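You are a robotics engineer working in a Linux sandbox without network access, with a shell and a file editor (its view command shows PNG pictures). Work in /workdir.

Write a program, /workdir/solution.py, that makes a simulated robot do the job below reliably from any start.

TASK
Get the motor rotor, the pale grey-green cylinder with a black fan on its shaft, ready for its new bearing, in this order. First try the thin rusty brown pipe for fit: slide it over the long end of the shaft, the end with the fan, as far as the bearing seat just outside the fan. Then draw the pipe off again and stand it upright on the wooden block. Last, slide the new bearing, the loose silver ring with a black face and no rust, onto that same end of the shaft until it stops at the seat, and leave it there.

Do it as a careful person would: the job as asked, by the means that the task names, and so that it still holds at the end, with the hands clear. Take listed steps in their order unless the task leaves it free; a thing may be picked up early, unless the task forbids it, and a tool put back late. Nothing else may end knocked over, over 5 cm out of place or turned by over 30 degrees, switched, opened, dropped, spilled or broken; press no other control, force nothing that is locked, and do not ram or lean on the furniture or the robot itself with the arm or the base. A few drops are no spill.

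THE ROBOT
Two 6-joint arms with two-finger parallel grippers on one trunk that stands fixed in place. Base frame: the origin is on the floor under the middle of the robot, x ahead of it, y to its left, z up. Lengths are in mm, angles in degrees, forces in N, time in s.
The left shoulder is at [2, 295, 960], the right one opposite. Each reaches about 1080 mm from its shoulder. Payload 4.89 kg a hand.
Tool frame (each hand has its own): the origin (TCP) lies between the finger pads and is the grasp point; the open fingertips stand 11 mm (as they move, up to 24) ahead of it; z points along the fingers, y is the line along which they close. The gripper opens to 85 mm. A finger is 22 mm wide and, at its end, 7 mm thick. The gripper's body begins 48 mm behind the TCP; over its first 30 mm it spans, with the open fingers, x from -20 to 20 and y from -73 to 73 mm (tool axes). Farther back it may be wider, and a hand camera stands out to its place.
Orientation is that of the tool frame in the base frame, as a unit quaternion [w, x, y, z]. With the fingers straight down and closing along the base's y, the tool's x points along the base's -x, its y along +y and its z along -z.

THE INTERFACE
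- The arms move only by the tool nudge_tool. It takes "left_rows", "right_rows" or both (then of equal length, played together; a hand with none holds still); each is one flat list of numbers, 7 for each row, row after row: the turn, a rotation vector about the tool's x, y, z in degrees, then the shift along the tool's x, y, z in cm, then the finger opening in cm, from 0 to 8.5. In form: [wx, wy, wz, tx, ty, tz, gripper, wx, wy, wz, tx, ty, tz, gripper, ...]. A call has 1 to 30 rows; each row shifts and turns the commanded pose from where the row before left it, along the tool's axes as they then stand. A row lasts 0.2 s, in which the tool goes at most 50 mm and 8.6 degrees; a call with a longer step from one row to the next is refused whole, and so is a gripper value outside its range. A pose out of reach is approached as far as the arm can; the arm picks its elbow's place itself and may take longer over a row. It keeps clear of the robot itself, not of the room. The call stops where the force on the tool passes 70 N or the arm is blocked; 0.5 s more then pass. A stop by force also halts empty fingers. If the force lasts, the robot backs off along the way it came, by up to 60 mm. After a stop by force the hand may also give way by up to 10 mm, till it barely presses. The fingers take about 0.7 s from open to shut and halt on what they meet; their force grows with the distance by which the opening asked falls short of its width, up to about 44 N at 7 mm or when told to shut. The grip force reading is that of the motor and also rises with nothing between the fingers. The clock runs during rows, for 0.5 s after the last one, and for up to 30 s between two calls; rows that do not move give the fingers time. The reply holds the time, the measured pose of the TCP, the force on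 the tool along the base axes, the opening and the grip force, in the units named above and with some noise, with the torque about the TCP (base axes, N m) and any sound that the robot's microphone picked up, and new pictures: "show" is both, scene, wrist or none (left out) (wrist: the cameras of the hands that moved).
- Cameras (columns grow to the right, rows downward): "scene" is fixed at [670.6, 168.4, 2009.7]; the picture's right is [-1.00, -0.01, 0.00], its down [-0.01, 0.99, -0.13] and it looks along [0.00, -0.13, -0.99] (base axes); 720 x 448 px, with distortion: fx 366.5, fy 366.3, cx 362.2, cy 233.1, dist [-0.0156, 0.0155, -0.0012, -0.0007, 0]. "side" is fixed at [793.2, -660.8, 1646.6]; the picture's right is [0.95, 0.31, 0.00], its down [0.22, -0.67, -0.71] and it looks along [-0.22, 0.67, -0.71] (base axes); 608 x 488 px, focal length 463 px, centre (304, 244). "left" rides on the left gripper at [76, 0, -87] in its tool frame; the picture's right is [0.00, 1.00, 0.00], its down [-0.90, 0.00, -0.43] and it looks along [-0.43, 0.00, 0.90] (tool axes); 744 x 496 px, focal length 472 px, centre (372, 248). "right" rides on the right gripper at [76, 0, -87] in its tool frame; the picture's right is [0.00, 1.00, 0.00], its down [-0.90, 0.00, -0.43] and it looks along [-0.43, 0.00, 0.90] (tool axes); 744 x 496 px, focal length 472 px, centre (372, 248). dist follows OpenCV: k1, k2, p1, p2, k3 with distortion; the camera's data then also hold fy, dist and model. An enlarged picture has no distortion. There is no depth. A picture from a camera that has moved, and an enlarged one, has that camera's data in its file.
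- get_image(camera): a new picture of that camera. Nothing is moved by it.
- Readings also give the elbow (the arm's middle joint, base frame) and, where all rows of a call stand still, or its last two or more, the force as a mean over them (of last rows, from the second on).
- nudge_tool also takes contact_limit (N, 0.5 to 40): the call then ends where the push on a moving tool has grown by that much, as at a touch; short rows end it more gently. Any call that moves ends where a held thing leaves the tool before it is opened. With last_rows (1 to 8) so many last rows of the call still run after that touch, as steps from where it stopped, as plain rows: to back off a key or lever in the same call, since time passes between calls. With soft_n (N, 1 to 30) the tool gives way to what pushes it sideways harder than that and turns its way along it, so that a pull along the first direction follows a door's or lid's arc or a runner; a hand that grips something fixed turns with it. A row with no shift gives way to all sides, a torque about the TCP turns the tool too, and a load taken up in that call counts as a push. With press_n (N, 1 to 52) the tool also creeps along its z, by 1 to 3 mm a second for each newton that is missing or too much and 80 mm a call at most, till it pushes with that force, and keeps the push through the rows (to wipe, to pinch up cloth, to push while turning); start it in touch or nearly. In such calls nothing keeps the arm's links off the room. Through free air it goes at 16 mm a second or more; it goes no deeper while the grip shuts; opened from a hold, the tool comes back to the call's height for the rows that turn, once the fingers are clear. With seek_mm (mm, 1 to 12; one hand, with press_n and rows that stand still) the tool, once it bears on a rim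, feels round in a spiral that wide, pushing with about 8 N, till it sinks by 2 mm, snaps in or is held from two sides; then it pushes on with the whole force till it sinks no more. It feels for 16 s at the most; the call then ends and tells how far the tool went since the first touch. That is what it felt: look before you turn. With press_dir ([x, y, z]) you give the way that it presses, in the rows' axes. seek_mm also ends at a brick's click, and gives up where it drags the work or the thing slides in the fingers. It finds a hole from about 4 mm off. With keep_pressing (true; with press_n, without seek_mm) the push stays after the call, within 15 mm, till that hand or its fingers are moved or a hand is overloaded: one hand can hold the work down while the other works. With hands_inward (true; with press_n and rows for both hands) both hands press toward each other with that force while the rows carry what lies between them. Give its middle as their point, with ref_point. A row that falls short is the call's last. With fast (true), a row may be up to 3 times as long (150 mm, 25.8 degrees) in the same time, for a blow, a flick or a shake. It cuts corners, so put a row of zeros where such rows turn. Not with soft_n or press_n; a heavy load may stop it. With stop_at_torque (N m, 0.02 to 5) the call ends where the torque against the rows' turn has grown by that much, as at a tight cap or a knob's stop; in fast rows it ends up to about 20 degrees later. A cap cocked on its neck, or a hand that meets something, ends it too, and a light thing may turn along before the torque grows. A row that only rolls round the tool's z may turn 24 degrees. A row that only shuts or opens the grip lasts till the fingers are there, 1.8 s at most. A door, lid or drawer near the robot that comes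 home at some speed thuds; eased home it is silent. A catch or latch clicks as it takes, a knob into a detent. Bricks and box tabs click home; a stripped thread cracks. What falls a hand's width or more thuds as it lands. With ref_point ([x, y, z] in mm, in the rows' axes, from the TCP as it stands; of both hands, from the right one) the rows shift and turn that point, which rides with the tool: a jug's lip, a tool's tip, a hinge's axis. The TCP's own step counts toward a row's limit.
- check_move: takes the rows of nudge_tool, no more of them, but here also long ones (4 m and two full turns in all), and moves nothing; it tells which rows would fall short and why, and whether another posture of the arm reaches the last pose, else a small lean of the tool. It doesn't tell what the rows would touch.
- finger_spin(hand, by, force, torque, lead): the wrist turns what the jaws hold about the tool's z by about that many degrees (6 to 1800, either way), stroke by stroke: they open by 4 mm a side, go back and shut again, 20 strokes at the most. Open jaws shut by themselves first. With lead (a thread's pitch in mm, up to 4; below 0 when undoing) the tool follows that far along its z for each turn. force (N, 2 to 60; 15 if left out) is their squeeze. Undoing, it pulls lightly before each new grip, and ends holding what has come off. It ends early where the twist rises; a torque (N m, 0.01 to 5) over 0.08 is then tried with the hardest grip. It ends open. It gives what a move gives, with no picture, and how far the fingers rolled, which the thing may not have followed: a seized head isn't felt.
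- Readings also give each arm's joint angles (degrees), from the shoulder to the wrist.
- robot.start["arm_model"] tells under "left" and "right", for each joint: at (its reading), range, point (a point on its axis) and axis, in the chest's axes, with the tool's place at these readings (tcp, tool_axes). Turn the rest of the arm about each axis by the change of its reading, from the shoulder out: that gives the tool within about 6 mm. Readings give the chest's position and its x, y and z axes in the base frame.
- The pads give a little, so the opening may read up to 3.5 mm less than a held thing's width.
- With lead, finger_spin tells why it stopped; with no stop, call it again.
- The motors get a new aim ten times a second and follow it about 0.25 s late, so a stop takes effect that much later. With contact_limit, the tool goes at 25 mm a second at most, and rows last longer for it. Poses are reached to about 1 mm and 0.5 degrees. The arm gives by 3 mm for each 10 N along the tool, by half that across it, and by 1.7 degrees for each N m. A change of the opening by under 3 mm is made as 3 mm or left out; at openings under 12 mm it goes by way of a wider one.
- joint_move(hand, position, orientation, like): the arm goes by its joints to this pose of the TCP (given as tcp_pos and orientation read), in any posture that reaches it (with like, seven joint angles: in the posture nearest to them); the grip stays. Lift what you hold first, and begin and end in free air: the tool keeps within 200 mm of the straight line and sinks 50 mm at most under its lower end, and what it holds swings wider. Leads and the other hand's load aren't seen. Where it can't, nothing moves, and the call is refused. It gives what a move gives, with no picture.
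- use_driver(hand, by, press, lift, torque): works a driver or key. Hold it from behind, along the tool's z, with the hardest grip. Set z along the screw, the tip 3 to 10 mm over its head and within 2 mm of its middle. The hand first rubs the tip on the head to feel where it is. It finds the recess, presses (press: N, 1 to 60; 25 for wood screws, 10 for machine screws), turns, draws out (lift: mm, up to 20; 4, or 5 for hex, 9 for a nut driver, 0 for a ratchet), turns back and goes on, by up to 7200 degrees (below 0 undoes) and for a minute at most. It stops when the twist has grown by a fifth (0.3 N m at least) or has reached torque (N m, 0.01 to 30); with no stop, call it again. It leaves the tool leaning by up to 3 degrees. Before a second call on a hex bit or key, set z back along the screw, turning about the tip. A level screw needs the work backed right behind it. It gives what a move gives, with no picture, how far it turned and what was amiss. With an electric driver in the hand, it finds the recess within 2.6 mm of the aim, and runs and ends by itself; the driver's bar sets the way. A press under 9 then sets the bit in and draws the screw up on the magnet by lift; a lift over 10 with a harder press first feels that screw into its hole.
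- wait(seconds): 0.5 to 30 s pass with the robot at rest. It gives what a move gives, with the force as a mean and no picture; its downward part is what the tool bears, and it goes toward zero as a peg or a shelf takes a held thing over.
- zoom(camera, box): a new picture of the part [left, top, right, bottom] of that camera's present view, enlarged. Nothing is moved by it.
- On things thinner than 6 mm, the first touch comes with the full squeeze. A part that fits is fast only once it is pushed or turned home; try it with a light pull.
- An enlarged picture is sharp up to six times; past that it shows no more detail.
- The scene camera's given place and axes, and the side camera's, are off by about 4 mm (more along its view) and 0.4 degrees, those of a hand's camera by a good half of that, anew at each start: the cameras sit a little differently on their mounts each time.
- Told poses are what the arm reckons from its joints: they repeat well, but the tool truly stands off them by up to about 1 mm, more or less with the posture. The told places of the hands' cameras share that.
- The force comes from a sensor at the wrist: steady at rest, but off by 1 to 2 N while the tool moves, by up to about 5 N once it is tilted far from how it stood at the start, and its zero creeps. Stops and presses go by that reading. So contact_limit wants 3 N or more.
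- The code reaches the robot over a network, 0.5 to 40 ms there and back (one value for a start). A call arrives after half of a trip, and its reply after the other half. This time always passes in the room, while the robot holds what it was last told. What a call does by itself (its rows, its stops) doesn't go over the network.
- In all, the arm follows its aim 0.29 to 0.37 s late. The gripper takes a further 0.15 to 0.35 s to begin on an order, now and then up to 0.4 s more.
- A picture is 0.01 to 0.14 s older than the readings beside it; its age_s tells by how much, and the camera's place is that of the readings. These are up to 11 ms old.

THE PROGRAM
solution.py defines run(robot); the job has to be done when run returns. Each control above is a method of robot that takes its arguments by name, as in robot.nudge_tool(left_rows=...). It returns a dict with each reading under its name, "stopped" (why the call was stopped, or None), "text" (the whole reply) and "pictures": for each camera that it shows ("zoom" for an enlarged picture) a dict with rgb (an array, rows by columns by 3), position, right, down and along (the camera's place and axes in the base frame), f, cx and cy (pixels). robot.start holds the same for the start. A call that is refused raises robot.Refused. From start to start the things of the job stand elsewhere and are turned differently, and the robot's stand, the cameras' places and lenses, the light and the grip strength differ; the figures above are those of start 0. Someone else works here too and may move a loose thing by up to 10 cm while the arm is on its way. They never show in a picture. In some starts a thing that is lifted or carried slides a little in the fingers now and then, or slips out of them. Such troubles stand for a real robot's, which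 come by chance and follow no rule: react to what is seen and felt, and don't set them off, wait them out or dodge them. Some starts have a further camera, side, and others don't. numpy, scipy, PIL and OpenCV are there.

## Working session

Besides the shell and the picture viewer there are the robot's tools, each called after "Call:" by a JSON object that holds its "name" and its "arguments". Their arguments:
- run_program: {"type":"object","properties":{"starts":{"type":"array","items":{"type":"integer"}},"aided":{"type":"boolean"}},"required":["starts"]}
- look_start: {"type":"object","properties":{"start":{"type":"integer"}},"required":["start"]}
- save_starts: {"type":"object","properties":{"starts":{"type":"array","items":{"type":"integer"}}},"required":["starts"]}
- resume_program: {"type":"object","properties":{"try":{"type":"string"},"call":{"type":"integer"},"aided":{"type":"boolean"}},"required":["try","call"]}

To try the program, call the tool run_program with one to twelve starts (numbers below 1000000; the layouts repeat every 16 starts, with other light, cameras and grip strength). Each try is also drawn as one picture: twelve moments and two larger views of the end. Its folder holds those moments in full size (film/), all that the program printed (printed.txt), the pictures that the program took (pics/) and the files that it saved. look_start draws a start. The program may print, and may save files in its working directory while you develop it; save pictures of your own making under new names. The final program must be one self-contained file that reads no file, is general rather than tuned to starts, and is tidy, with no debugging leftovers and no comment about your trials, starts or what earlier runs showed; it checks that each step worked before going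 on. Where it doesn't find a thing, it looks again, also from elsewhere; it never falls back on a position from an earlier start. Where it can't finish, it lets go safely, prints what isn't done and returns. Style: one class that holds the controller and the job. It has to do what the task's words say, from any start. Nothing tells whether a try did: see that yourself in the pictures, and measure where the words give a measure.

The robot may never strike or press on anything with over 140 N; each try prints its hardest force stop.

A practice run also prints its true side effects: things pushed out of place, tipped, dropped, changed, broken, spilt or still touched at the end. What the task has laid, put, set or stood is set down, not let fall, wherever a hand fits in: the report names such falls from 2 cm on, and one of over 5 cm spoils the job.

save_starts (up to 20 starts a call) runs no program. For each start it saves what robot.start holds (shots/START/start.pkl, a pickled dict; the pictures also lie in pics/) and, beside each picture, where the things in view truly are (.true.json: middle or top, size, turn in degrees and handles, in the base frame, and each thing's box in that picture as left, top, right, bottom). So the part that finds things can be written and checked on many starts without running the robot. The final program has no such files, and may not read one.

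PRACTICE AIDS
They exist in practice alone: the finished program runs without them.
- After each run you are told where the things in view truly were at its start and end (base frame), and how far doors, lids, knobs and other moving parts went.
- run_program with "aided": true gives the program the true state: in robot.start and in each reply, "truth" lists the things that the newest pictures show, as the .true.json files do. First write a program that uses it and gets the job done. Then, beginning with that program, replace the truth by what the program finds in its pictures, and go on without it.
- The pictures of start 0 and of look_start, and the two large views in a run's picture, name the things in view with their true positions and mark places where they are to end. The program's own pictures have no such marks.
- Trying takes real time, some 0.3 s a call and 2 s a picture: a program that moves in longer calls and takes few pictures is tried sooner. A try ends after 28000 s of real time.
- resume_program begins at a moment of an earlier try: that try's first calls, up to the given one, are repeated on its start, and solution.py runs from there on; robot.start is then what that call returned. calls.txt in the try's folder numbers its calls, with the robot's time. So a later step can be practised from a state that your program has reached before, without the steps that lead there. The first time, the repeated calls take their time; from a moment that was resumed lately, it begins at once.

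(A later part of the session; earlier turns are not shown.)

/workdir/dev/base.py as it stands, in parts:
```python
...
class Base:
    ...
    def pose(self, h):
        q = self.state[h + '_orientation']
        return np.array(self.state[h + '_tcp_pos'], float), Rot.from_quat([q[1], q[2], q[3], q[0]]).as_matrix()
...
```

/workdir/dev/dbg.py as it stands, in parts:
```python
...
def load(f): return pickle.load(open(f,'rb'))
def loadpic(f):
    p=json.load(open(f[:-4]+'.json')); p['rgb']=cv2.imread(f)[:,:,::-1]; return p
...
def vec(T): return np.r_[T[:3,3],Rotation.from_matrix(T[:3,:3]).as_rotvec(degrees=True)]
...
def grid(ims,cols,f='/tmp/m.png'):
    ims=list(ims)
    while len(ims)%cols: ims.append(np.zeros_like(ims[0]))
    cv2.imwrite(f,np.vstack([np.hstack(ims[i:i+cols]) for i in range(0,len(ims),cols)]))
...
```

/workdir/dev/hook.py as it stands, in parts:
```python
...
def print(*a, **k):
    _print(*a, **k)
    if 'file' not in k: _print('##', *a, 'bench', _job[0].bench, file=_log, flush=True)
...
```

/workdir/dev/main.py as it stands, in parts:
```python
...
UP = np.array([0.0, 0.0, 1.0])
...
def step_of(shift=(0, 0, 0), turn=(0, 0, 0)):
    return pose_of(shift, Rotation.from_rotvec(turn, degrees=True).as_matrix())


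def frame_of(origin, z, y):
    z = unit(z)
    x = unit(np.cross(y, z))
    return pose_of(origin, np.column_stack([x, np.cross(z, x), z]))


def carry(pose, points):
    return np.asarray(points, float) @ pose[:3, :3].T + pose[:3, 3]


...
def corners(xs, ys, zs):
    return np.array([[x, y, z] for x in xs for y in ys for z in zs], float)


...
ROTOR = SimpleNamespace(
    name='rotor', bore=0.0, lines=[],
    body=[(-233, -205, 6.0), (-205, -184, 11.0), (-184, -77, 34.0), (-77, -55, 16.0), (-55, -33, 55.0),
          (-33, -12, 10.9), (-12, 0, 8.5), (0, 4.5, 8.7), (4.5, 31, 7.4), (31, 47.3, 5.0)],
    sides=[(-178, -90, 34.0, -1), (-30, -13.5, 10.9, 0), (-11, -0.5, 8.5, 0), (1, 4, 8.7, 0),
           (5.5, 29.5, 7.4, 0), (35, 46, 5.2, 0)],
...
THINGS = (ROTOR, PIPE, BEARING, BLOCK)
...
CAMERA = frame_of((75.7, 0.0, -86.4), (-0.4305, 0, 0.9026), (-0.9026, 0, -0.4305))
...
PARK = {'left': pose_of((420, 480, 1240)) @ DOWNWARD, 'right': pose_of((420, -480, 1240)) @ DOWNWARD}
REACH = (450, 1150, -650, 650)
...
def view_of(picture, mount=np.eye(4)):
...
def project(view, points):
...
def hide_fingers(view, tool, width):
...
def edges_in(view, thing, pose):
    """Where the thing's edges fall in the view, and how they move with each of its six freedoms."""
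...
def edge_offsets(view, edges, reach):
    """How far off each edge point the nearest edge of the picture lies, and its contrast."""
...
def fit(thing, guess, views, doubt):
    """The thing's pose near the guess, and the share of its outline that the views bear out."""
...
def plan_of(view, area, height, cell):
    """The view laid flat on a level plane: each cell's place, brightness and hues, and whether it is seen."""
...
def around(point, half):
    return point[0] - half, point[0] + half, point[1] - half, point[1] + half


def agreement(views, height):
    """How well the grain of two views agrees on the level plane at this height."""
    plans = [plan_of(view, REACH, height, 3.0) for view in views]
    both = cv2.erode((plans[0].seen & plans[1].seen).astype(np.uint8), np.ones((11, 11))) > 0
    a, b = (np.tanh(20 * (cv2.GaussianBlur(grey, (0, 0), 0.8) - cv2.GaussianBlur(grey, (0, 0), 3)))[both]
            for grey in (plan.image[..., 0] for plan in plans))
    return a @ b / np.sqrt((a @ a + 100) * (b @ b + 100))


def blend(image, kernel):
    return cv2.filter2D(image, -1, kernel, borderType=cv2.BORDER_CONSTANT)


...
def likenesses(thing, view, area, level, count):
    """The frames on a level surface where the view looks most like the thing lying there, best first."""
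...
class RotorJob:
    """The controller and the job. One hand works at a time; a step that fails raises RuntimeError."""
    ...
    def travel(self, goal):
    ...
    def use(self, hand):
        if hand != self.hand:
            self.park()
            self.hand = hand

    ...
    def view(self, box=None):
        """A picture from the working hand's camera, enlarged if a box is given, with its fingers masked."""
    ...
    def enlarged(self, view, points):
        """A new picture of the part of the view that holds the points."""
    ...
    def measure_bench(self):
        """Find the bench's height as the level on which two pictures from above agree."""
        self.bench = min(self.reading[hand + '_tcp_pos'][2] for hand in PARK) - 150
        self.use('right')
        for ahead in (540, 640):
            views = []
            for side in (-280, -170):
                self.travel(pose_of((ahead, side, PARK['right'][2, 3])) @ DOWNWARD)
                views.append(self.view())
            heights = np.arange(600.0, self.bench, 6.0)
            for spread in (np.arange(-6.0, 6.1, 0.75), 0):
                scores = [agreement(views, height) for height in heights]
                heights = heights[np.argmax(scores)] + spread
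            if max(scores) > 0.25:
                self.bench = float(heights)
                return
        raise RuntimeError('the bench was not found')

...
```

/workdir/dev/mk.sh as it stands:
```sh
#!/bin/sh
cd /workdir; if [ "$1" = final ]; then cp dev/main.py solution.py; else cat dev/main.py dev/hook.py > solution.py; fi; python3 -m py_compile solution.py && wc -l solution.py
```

```bash
cd /workdir; head -40 runs/009_start1/log.txt | cut -c1-200; cat >> dev/dbg.py <<'EOF'
from types import SimpleNamespace
def loadfit(f):
    d=load(f); d['views']=[SimpleNamespace(**dict(v,rgb=cv2.imdecode(v['rgb'],1).astype(np.float32),hidden=cv2.imdecode(v['hidden'],0))) for v in d['views']]; return SimpleNamespace(**d)
def show(M,thing,pose,view,size=(744,496),crop=True,gain=1.0,text=''):
    e=M.edges_in(view,thing,pose)
    im=np.clip(view.rgb[:,:,::-1]*gain,0,255).astype(np.uint8); im[view.hidden>0]//=2
    lo=np.array([0,0]); hi=np.array(im.shape[1::-1])
    if crop and len(e.pixels)>4:
        lo=np.maximum(e.pixels.min(0)-20,0).astype(int); hi=np.minimum(e.pixels.max(0)+20,hi).astype(int)
    im=im[lo[1]:hi[1],lo[0]:hi[0]]; k=min(size[0]/im.shape[1],size[1]/im.shape[0])
    im=cv2.resize(im,None,fx=k,fy=k,interpolation=cv2.INTER_CUBIC)
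    if len(e.pixels)>4:
        off,con=M.edge_offsets(view,e,1.5*e.noise)
        for p,o,c,n in zip(e.pixels,off,con,e.noise):
            q=((p+0.5-lo)*k-0.5)*16
            cv2.circle(im,tuple(q.astype(int)),20,(0,255,0) if c>0.3 and abs(o)<1.5*n else (0,0,255),-1,cv2.LINE_AA,4)
    c=np.zeros((size[1],size[0],3),np.uint8); c[:im.shape[0],:im.shape[1]]=im[:size[1],:size[0]]
    cv2.putText(c,text,(4,14),0,0.5,(0,255,255),1,cv2.LINE_AA); return c
EOF
cat > dev/sf.py <<'EOF'
# usage: sf.py RUN n n n ... [cols=3] [w=500] [crop=1] [gain=1] : overlay saved fits
import sys,glob; sys.path.insert(0,'/workdir/dev')
import main as M
from dbg import *
opt=dict(cols=3,w=500,crop=1,gain=1.0); ims=[]; a=[]
for x in sys.argv[1:]:
    if '=' in x: k,v=x.split('='); opt[k]=type(opt[k])(v)
    else: a.append(x)
run=a[0]
for n in a[1:]:
    if ':' in n: run,n=n.split(':')
    d=loadfit(glob.glob(f'/workdir/runs/{int(run):03d}_*/fit{int(n):03d}.pkl')[0]); th={t.name:t for t in M.THINGS}[d.name]
    for v in d.views: ims.append(show(M,th,d.pose,v,(opt['w'],opt['w']*2//3),opt['crop'],opt['gain'],f'{run}:{n} {d.where[:25]} {d.support:.2f}'))
grid(ims,opt['cols'])
EOF
```

```text
  fit001 fingers __init__ s=0.90 at [ 505.9  241.8 1234.9] z [-0.0, 0.0, -1.0] moved [ 0.7   1.02 -3.81 -0.   -0.  ]
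  fit002 fingers __init__ s=0.90 at [ 509.9 -234.6 1211.7] z [-0.001, 0.001, -1.0] moved [ 0.41 -1.39  2.07  0.    0.  ]
   5.0 l travel<park<use n=16 at [419.4, 479.9, 1240.9] F=[0.0, 0.2, 0.2] w=85.1 q=[-31, -18, 91, 72, 90, -31] 
   7.0 r travel<measure_bench<survey n=6 at [540.4, -280.0, 1239.7] F=[-0.2, 0.1, -0.2] w=85.1 q=[1, 0, 75, 76, 90, 1] 
  10.5 r travel<measure_bench<survey n=8 at [539.9, -170.2, 1240.6] F=[-0.6, -0.8, -0.5] w=85.1 q=[13, 6, 69, 75, 90, 13] 
  18.9 r travel<park<survey n=20 at [418.3, -479.7, 1239.5] F=[-0.3, -0.2, 0.1] w=85.1 q=[-31, -19, 91, 72, 90, -31] 
  like block [[682.0, -290.0]]
  24.1 r travel<look_at<find n=19 at [670.5, -297.8, 1132.1] F=[-0.5, -0.2, 0.0] w=85.1 q=[-1, 16, 73, 89, 90, -31] 
  like block [[682.0, -302.0]]
  fit003 block recognise<find<survey s=0.41 at [ 687.4 -299.4  920.1] z [0.0, -0.0, 1.0] moved [ 2.75 -5.29  0.05  0.   -0.  ]
  fit004 block recognise<find<survey s=0.28 at [ 692.3 -303.6  920.5] z [0.0, -0.0, 1.0] moved [-10.36   1.28   0.52  -0.    -0.  ]
  fit005 block recognise<find<survey s=0.39 at [ 687.2 -299.6  920.1] z [0.0, -0.0, 1.0] moved [-0.14  0.18  0.   -0.   -0.  ]
  fit006 block recognise<find<survey s=0.30 at [ 692.1 -303.5  920.6] z [0.0, -0.0, 1.0] moved [ 0.2  -0.14  0.05 -0.   -0.  ]
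  32.1 r travel<park<leads n=19 at [418.6, -479.5, 1239.6] F=[-0.2, -0.1, -0.9] w=85.1 q=[-31, -19, 91, 73, 90, -31] 
  like block [[682.0, -290.0], [1006.0, 430.0], [1074.0, -382.0]]
  37.3 r travel<look_at<find n=19 at [670.2, -297.6, 1131.8] F=[-0.5, -0.5, -0.9] w=85.1 q=[-1, 16, 73, 89, 90, -31] 
  like block [[682.0, -302.0]]
  fit007 block recognise<find<survey s=0.41 at [ 687.4 -299.7  920.1] z [0.0, -0.0, 1.0] moved [ 2.48 -5.27  0.05  0.   -0.  ]
  fit008 block recognise<find<survey s=0.28 at [ 692.3 -303.8  920.5] z [0.0, -0.0, 1.0] moved [-10.34   1.41   0.55  -0.    -0.  ]
  fit009 block recognise<find<survey s=0.39 at [ 687.2 -299.8  920.1] z [0.0, -0.0, 1.0] moved [-0.13  0.17 -0.    0.   -0.  ]
  fit010 block recognise<find<survey s=0.28 at [ 692.1 -303.9  920.6] z [0.0, -0.0, 1.0] moved [ 0.17  0.12  0.02 -0.   -0.  ]
  45.5 r travel<park<use n=19 at [420.5, -480.0, 1239.0] F=[0.0, 0.1, -0.4] w=85.1 q=[-31, -18, 91, 72, 90, -31] 
  51.8 l travel<look_at<find n=28 at [913.3, 429.8, 1112.5] F=[-1.0, 0.5, 0.1] w=85.1 q=[-11, 40, 47, 106, 86, -10] 
  like block [[990.0, 446.0]]
  fit011 block recognise<find<survey s=0.16 at [1007.2  436.4  921.5] z [-0.0, 0.0, 1.0] moved [ 15.74 -11.91   1.54  -0.01  -0.02]
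  fit012 block recognise<find<survey s=0.10 at [993.6 435.5 920.4] z [-0.0, 0.0, 1.0] moved [-10.86  -2.09   0.35  -0.     0.  ]
  61.0 l travel<park<leads n=28 at [420.1, 479.5, 1240.3] F=[0.1, 0.5, -1.2] w=85.1 q=[-31, -18, 91, 72, 90, -31] 
  like block [[710.0, -246.0]]
  66.7 r travel<look_at<find n=21 at [696.9, -253.1, 1130.2] F=[-0.7, -0.5, 0.5] w=85.1 q=[3, 21, 66, 87, 90, -27] 
  like block [[686.0, -298.0]]
  fit013 block recognise<find<survey s=0.42 at [ 689.5 -304.4  919.9] z [-0.0, 0.0, 1.0] moved [-6.31 -3.73 -0.06 -0.    0.  ]
  fit014 block recognise<find<survey s=0.46 at [ 676.8 -299.6  919.8] z [0.0, 0.0, 1.0] moved [ 9.11  1.89 -0.21  0.   -0.  ]
  fit015 block recognise<find<survey s=0.42 at [ 689.3 -304.3  919.9] z [0.0, 0.0, 1.0] moved [ 0.11  0.22 -0.    0.   -0.  ]
  fit016 block recognise<find<survey s=0.45 at [ 676.9 -301.3  919.8] z [0.0, 0.0, 1.0] moved [-0.07  1.72  0.03 -0.   -0.  ]
  like rotor [[778.0, -186.0]]
  74.0 r travel<look_at<find n=10 at [704.2, -171.6, 1146.6] F=[-0.5, 0.0, -1.0] w=85.1 q=[7, 15, 79, 113, 82, -22] 
  like rotor [[760.0, -185.0], [708.0, -153.0]]
  fit017 rotor recognise<find<survey s=0.24 at [ 756.7 -182.2  943.6] z [-0.23, -0.96, 0.163] moved [-4.23 -0.11 -1.73  0.02  0.53]
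  fit018 rotor recognise<find<survey s=0.18 at [ 702.1 -148.2  944.2] z [-0.686, -0.709, 0.164] moved [-7.76 -0.05  1.33 -0.03  1.91]
  82.4 r travel<park<leads n=24 at [418.0, -478.2, 1239.4] F=[0.8, 0.0, -1.4] w=85.1 q=[-31, -19, 91, 72, 90, -30] 
```

```bash
cd /workdir; ls runs/009_start1/pics | head -8; ls runs/009_start1/pics | wc -l; cat > /tmp/t3.py <<'EOF'
import sys,time,pickle,glob; sys.path.insert(0,'/workdir/dev')
from main import *
from dbg import *
fs=sorted(glob.glob('runs/009_start1/pics/*_right.png'))[:3]; print(fs)
views=[]
for f in fs[-2:] if '000' in fs[0] else fs[:2]:
    v=view_of(loadpic(f)); hide_fingers(v,v.pose@inv(CAMERA),85); views.append(v); print(v.pose[:3,3],v.pose[:3,2])
print([(h,round(agreement(views,h),2)) for h in range(820,930,5)])
ims=[np.clip(np.exp(plan_of(v,(450,1150,-650,300),860,1.5).image[...,0])*plan_of(v,(450,1150,-650,300),860,1.5).seen,0,255).astype(np.uint8) for v in views]
cv2.imwrite('/tmp/m.png',np.hstack([np.dstack([ims[0],ims[1],ims[1]]),cv2.resize(views[0].rgb[:,:,::-1].astype(np.uint8),(700,ims[0].shape[0]))]))
EOF
python3 /tmp/t3.py
```

```text
000_left.json
000_left.png
000_right.json
000_right.png
000_scene.json
000_scene.png
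000_side.json
000_side.png
378
['runs/009_start1/pics/000_right.png', 'runs/009_start1/pics/005_right.png', 'runs/009_start1/pics/009_right.png']
[ 464.9 -280.8 1325.8] [ 0.43  0.   -0.9 ]
[ 464.5 -171.2 1326.4] [ 0.43  0.   -0.9 ]
[(820, np.float32(0.38)), (825, np.float32(0.4)), (830, np.float32(0.44)), (835, np.float32(0.46)), (840, np.float32(0.5)), (845, np.float32(0.53)), (850, np.float32(0.56)), (855, np.float32(0.59)), (860, np.float32(0.61)), (865, np.float32(0.63)), (870, np.float32(0.64)), (875, np.float32(0.64)), (880, np.float32(0.65)), (885, np.float32(0.64)), (890, np.float32(0.63)), (895, np.float32(0.6)), (900, np.float32(0.56)), (905, np.float32(0.52)), (910, np.float32(0.48)), (915, np.float32(0.45)), (920, np.float32(0.41)), (925, np.float32(0.39))]
```

View /tmp/m.png

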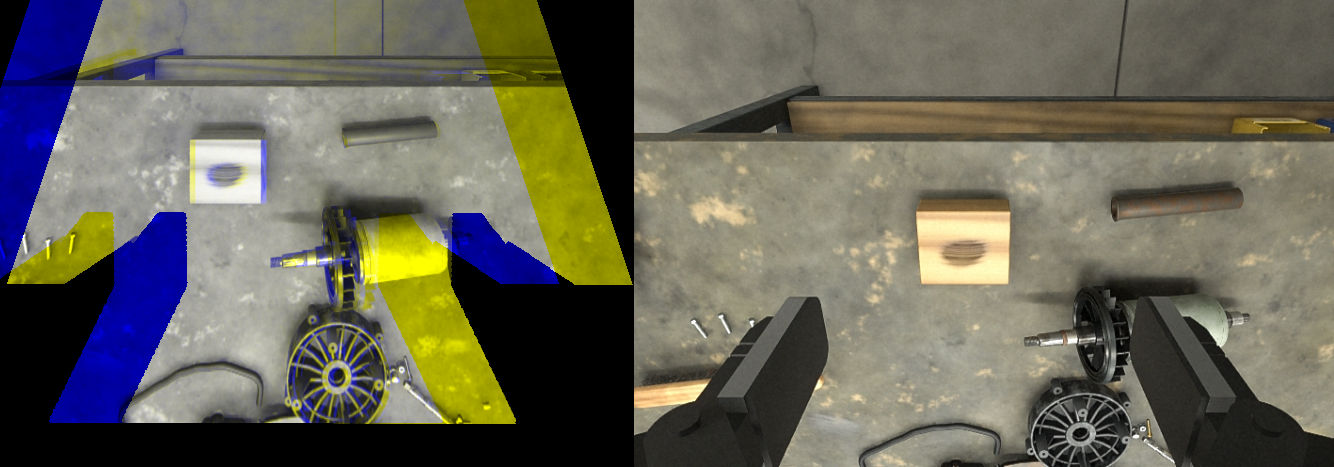

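```bash
cd /workdir; cat > /tmp/t3.py <<'EOF'
import sys,time,pickle,glob; sys.path.insert(0,'/workdir/dev')
from main import *
from dbg import *
def agreement(views, height, cell=2.0, p=6, win=6):
    plans = [plan_of(view, REACH, height, cell) for view in views]
    both = cv2.erode((plans[0].seen & plans[1].seen).astype(np.uint8), np.ones((15, 15))) > 0
    a, b = (np.gradient(plan.image[..., 0], axis=1) for plan in plans)
    ab, aa, bb = (cv2.GaussianBlur(product, (0, 0), win) for product in (a * b, a * a, b * b))
    return (np.maximum(2 * ab / (aa + bb + 1e-5), 0)[both] ** p).sum() / (both.sum() + 1000)
fs=sorted(glob.glob('runs/009_start1/pics/*_right.png'))[:3]
views=[]
for f in fs[-2:]:
    v=view_of(loadpic(f)); hide_fingers(v,v.pose@inv(CAMERA),85); views.append(v)
for kw in (dict(),dict(p=2),dict(cell=3.0,win=4,p=4)):
    t=time.time();print(kw,[(h,round(float(agreement(views,h,**kw)),3)) for h in range(840,910,4)],time.time()-t)
hs=np.arange(600,1050,6); sc=np.array([agreement(views,h,cell=3.0,win=4,p=4) for h in hs]); print(sc.round(2))
# start pairs
def one(i):
    s=load(f'shots/{i}/start.pkl'); V=[]
    for h in PARK:
        v=view_of(s['pictures'][h]); hide_fingers(v,v.pose@inv(CAMERA),85); V.append(v)
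    sc=np.array([agreement(V,h,cell=3.0,win=4,p=4) for h in hs]); return i,int(hs[sc.argmax()]),round(float(sc.max()),2)
print([one(i) for i in range(0,16)])
EOF
OMP_NUM_THREADS=1 python3 /tmp/t3.py
```

```text
{} [(840, 0.002), (844, 0.005), (848, 0.018), (852, 0.064), (856, 0.114), (860, 0.092), (864, 0.041), (868, 0.017), (872, 0.01), (876, 0.007), (880, 0.007), (884, 0.011), (888, 0.023), (892, 0.039), (896, 0.029), (900, 0.009), (904, 0.003), (908, 0.001)] 0.8976075649261475
{'p': 2} [(840, 0.032), (844, 0.066), (848, 0.134), (852, 0.218), (856, 0.267), (860, 0.25), (864, 0.178), (868, 0.103), (872, 0.064), (876, 0.05), (880, 0.051), (884, 0.063), (888, 0.082), (892, 0.093), (896, 0.08), (900, 0.05), (904, 0.027), (908, 0.016)] 0.8696353435516357
{'cell': 3.0, 'win': 4, 'p': 4} [(840, 0.025), (844, 0.055), (848, 0.116), (852, 0.195), (856, 0.243), (860, 0.223), (864, 0.154), (868, 0.09), (872, 0.054), (876, 0.04), (880, 0.04), (884, 0.051), (888, 0.067), (892, 0.071), (896, 0.061), (900, 0.038), (904, 0.02), (908, 0.009)] 0.40216779708862305
[0.   0.   0.   0.   0.   0.   0.   0.   0.   0.   0.   0.   0.   0.   0.   0.   0.   0.   0.   0.   0.   0.   0.   0.   0.   0.   0.   0.   0.   0.   0.   0.   0.
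 0.   0.   0.   0.   0.   0.01 0.01 0.02 0.08 0.2  0.24 0.15 0.07 0.04 0.04 0.07 0.07 0.04 0.01 0.01 0.01 0.01 0.   0.   0.   0.   0.   0.   0.   0.   0.   0.   0.
 0.   0.   0.   0.   0.   0.   0.   0.   0.  ]
[(0, 846, 0.01), (1, 852, 0.01), (2, 864, 0.09), (3, 864, 0.04), (4, 864, 0.0), (5, 864, 0.01), (6, 858, 0.02), (7, 864, 0.02), (8, 852, 0.01), (9, 864, 0.04), (10, 864, 0.04), (11, 864, 0.02), (12, 852, 0.02), (13, 858, 0.05), (14, 864, 0.01), (15, 852, 0.02)]
```

```bash
cd /workdir; python3 - <<'EOF'
s=open('dev/main.py').read()
old=s[s.index("def agreement("):s.index("def blend(")]
new='''def agreement(views, height):
    """The share of the level plane at this height on which the grain of two views, apart along y, agrees."""
    plans = [plan_of(view, REACH, height, 3.0) for view in views]
    both = cv2.erode((plans[0].seen & plans[1].seen).astype(np.uint8), np.ones((15, 15))) > 0
    a, b = (np.gradient(plan.image[..., 0], axis=1) for plan in plans)
    ab, aa, bb = (cv2.GaussianBlur(product, (0, 0), 4) for product in (a * b, a * a, b * b))
    return (np.maximum(2 * ab / (aa + bb + 1e-5), 0)[both] ** 4).sum() / (both.sum() + 1000)


'''
s=s.replace(old,new).replace("for side in (-280, -170):","for side in (-320, -140):").replace("if max(scores) > 0.25:","if max(scores) > 0.02:")
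open('dev/main.py','w').write(s)
EOF
cat >> dev/hook.py <<'EOF'
_attempt = RotorJob.attempt
_setbacks = [0]
_print2 = print
def print(*a, **k):
    _print2(*a, **k)
    if 'file' not in k and str(a[0]).startswith('Setback'):
        _setbacks[0] += 1
        if _setbacks[0] > 4: raise SystemExit('too many setbacks')
_look = RotorJob.look_at; _looks = [0]
def look_at(self, point):
    _looks[0] += 1
    if _looks[0] > 22: raise SystemExit('too many looks')
    return _look(self, point)
RotorJob.look_at = look_at
EOF
cat > /tmp/t4.py <<'EOF'
import sys,time,pickle,glob; sys.path.insert(0,'/workdir/dev')
import main as M
from main import *
from dbg import *
seen=[];ims=[]
T={'rotor':np.array([790,-185,922.]),'pipe':np.array([646,-67,873.]),'block':np.array([690,-300,898.]),'bearing':np.array([896,423,866.])}
for f in sorted(glob.glob('runs/009_start1/fit*.pkl'))[:70]:
    d=loadfit(f); v=d.views[0]
    if v.focal[0]>500 or any(norm(v.pose[:3,3]-p)<5 for p in seen): continue
    seen.append(v.pose[:3,3])
    for th in THINGS:
        c=T[th.name]; px=project(v,c)
        if not (150<px[0]<600 and 50<px[1]<290): continue
        t=time.time(); fr=likenesses(th,v,around(c,220),860,2); t=time.time()-t
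        for k,F in enumerate(fr):
            rs=[fit(th,F@r,[v],th.doubt) for r in th.rests]
            print(f[-7:-4],th.name,k,F[:2,3].round(),'%.1fs'%t,*[(p[:3,3].round(1),p[:3,2].round(3).tolist(),round(float(s),2)) for p,s in rs])
            if k==0 and len(ims)<9 and (th is ROTOR or sum(n==th.name for n,_ in ims)<2): ims.append((th.name,show(M,th,max(rs,key=lambda r:r[1])[0],v,(500,333),text=f[-7:-4])))
grid([i for _,i in ims],3)
EOF
OMP_NUM_THREADS=1 python3 /tmp/t4.py | cut -c1-190 | head -50
```

```text
003 block 0 [ 690. -300.] 0.1s (array([ 690.4, -300.9,  895.6]), [0.0, 0.0, 1.0], 0.61) (array([ 695.1, -297.1,  898.2]), [-0.0, -0.0, 1.0], 0.44)
013 block 0 [ 690. -300.] 0.1s (array([ 690.4, -301.1,  895.2]), [0.0, -0.0, 1.0], 0.69) (array([ 695.5, -296.8,  898.1]), [0.0, -0.0, 1.0], 0.42)
017 rotor 0 [ 774. -177.] 0.4s (array([ 773.8, -187.7,  923. ]), [-0.147, -0.975, 0.165], 0.2)
017 rotor 1 [ 722. -145.] 0.4s (array([ 712.2, -154.1,  923.6]), [-0.694, -0.701, 0.163], 0.17)
021 rotor 0 [ 770. -177.] 0.4s (array([ 789.3, -187.6,  922.4]), [-0.023, -0.981, 0.192], 0.66)
021 rotor 1 [ 718. -145.] 0.4s (array([ 709.1, -154.3,  923.3]), [-0.709, -0.686, 0.164], 0.25)
023 block 0 [ 678. -304.] 0.1s (array([ 689.8, -301.3,  898.2]), [0.0, 0.0, 1.0], 0.47) (array([ 680., -306.,  898.]), [0.0, 0.0, 1.0], 0.43)
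025 rotor 0 [ 774. -177.] 0.4s (array([ 769. , -190.6,  923. ]), [-0.131, -0.977, 0.169], 0.2)
025 rotor 1 [ 722. -145.] 0.4s (array([ 714. , -151.7,  923. ]), [-0.7, -0.696, 0.162], 0.21)
027 rotor 0 [ 798. -177.] 0.4s (array([ 790.1, -187.1,  920.9]), [-0.009, -0.982, 0.189], 0.64)
027 rotor 1 [ 706. -101.] 0.4s (array([ 687. , -100.7,  924.6]), [-0.938, -0.305, 0.162], 0.13)
030 rotor 0 [ 798. -181.] 0.4s (array([ 789.9, -187.2,  921.5]), [-0.005, -0.984, 0.176], 0.6)
030 rotor 1 [ 790. -109.] 0.4s (array([ 790.3, -111.7,  921.3]), [-0.093, 0.982, 0.163], 0.32)
036 block 0 [ 690. -300.] 0.1s (array([ 690.4, -301.1,  895.3]), [0.0, 0.001, 1.0], 0.62) (array([ 695.2, -305.9,  898. ]), [0.0, 0.0, 1.0], 0.4)
040 rotor 0 [ 782. -177.] 0.4s (array([ 790.8, -186.6,  920.3]), [-0.017, -0.982, 0.19], 0.61)
040 rotor 1 [ 722. -145.] 0.4s (array([ 721.6, -144.6,  921.9]), [-0.767, -0.62, 0.164], 0.16)
040 pipe 0 [646. -70.] 0.4s (array([ 648.3, -135.8,  872. ]), [-0.089, 0.996, 0.011], 0.51) (array([640. ,  -1.1, 871. ]), [0.095, -0.995, 0.011], 0.68)
040 pipe 1 [756. -94.] 0.4s (array([ 759.7, -165.4,  871.9]), [-0.084, 0.996, 0.011], 0.42) (array([749.5, -31. , 871.8]), [0.072, -0.997, 0.012], 0.37)
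048 bearing 0 [897. 424.] 0.0s (array([897.4, 424.1, 859.3]), [0.001, 0.0, 1.0], 0.64)
050 bearing 0 [898. 424.] 0.0s (array([898.8, 423.4, 859. ]), [0.002, -0.003, 1.0], 0.83)
052 block 0 [ 690. -300.] 0.1s (array([ 690.6, -301.3,  895.8]), [0.0, 0.0, 1.0], 0.61) (array([ 695.3, -306. ,  898.1]), [0.0, 0.0, 1.0], 0.43)
```

View /tmp/m.png

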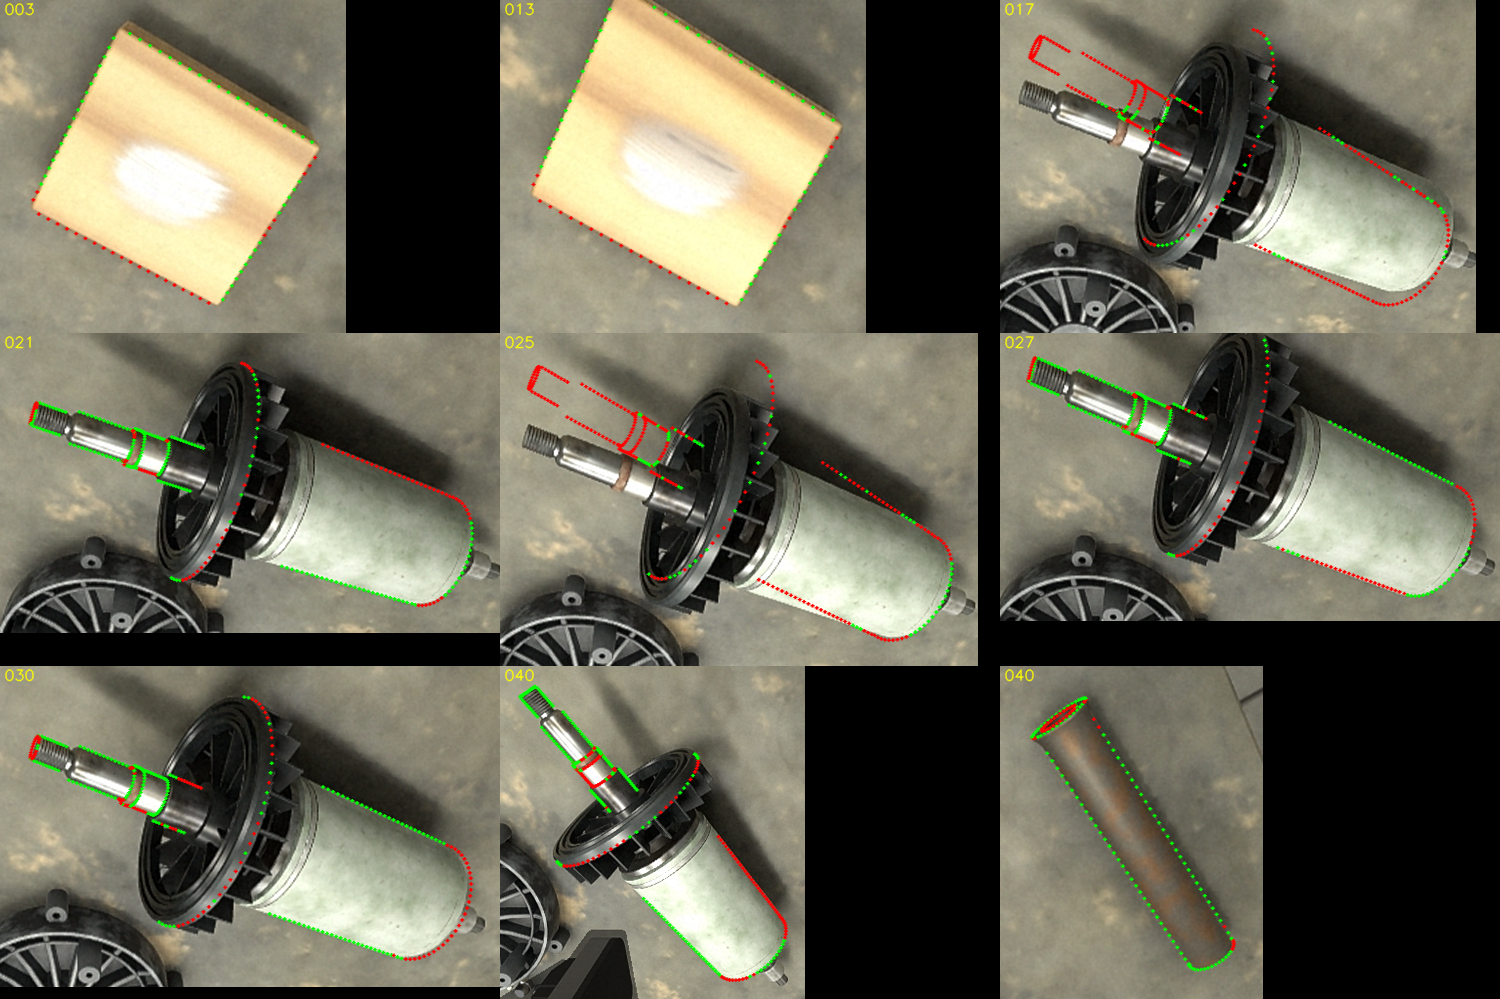

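```bash
cd /workdir; cat dev/main.py > solution.py; cat >> solution.py <<'EOF'

import pickle
def run(robot):
    j = RotorJob(robot); j.bench = 860.; j.use('right')
    R = frame_of((790, -185, 922), (0, -0.9866, 0.1633), UP); j.places['rotor'] = R
    j.places['block'] = step_of((690, -300, 898), (0, 0, 90))
    out = []
    def shot(target, eye, down, boxes):
        cam = R @ frame_of(eye, np.subtract(target, eye), down)
        tool = cam @ step_of(turn=(-10, 0, 0)) @ inv(CAMERA)
        try: j.travel(tool)
        except RuntimeError as e: print(e, eye); return
        v = j.view(); out.append(v)
        for b in boxes: out.append(j.enlarged(v, carry(R, b)))
    shaft = corners((-12, 12), (0,), (-35, 50)); fan = corners((-55, 55), (0,), (-70, -20)); rear = corners((-36, 36), (0,), (-235, -150))
    shot((0, 0, 5), (0, 220, 5), (1, 0, 0), [shaft])
    shot((0, 0, -35), (0, 230, -30), (0, 0, -1), [fan])
    shot((0, 0, -185), (0, 230, -185), (1, 0, 0), [rear])
    shot((0, 0, -10), (0, 130, 160), (0, 1, 0), [shaft, fan])
    shot((0, 0, -10), (0, 45, 230), (0, 1, 0), [shaft, corners((-55, 55), (-55, 55), (-25,))])
    shot((0, 0, -10), (-140, 130, 60), (0, 1, 0), [shaft])
    shot((0, 0, -10), (100, 130, 120), (0, 1, 0), [shaft])
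    pickle.dump([vars(v) for v in out], open('views.pkl', 'wb'))
EOF
```

```text
(no output)
```

Call:
{"name": "run_program", "arguments": {"starts": [1], "aided": true}}

```text
start 1: the program ran to its end; ended at 56 s after 25 calls; force stops 0; side effects: none; picture: runs/010_start1/film.png
truly, at the start (base frame, mm): steel drift pipe middle [646.0, -67.0, 873.0], turned 0.0 degrees; front bearing seat top [790.0, -185.0, 922.0], turned -90.0 degrees; hardwood block top [690.0, -300.0, 898.0], turned -90.0 degrees; new bearing middle [896.0, 423.0, 866.0], turned 111.0 degrees; hardwood block middle [690.0, -300.0, 879.0], turned -90.0 degrees; motor rotor middle [790.0, -95.0, 907.0], turned -90.0 degrees
truly, at the end (base frame, mm): steel drift pipe middle [646.0, -67.0, 873.0], turned 0.0 degrees; front bearing seat top [790.0, -185.0, 922.0], turned -90.0 degrees; hardwood block top [690.0, -300.0, 898.0], turned -90.0 degrees; new bearing middle [896.0, 423.0, 866.0], turned 111.0 degrees
truly, parts that move: upper puller jaw turns from -6 (shut) to 28 (open) degrees: 21 at the start, 21 to 21 on the way, 21 at the end; front puller jaw turns from -6 (shut) to 28 (open) degrees: -0.3 at the start, -0.3 to -0.3 on the way, -0.3 at the end; puller spindle slides from -60 (shut) to 2 (open) mm: 0 at the start, 0 to 0 on the way, 0 at the end; puller screw turns from -14400 (shut) to 480 (open) degrees: -0 at the start, -0 to -0 on the way, -0 at the end
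there is no free way for the hand (0, 220, 5)
there is no free way for the hand (0, 230, -185)
there is no free way for the hand (100, 130, 120)
```

```bash
cd /workdir; cat > /tmp/t5.py <<'EOF'
import sys,time,pickle,glob; sys.path.insert(0,'/workdir/dev')
import main as M
from main import *
from dbg import *
V=[SimpleNamespace(**v) for v in load('runs/010_start1/views.pkl')]
R = frame_of((790, -185, 922), (0, -0.9866, 0.1633), UP)
S=SimpleNamespace(**vars(ROTOR)); S.rims=[r for r in ROTOR.rims if r[0]>-20]; S.sides=ROTOR.sides[1:]
Z=[v for v in V if v.focal[0]>500]
p,s=fit(S,R,V,(2,2,2,0.01,0.5,0)); print(s,vec(inv(R)@p))
grid([show(M,S,p,v,(744,496),False,1.5,str(i)) for i,v in enumerate(V) if v.focal[0]>500],2)
pickle.dump(p,open('/tmp/p.pkl','wb'))
EOF
OMP_NUM_THREADS=1 python3 /tmp/t5.py
```

```text
0.7390719569603228 [ 0.43 -1.41  1.82 -0.   -0.1  -0.  ]
```

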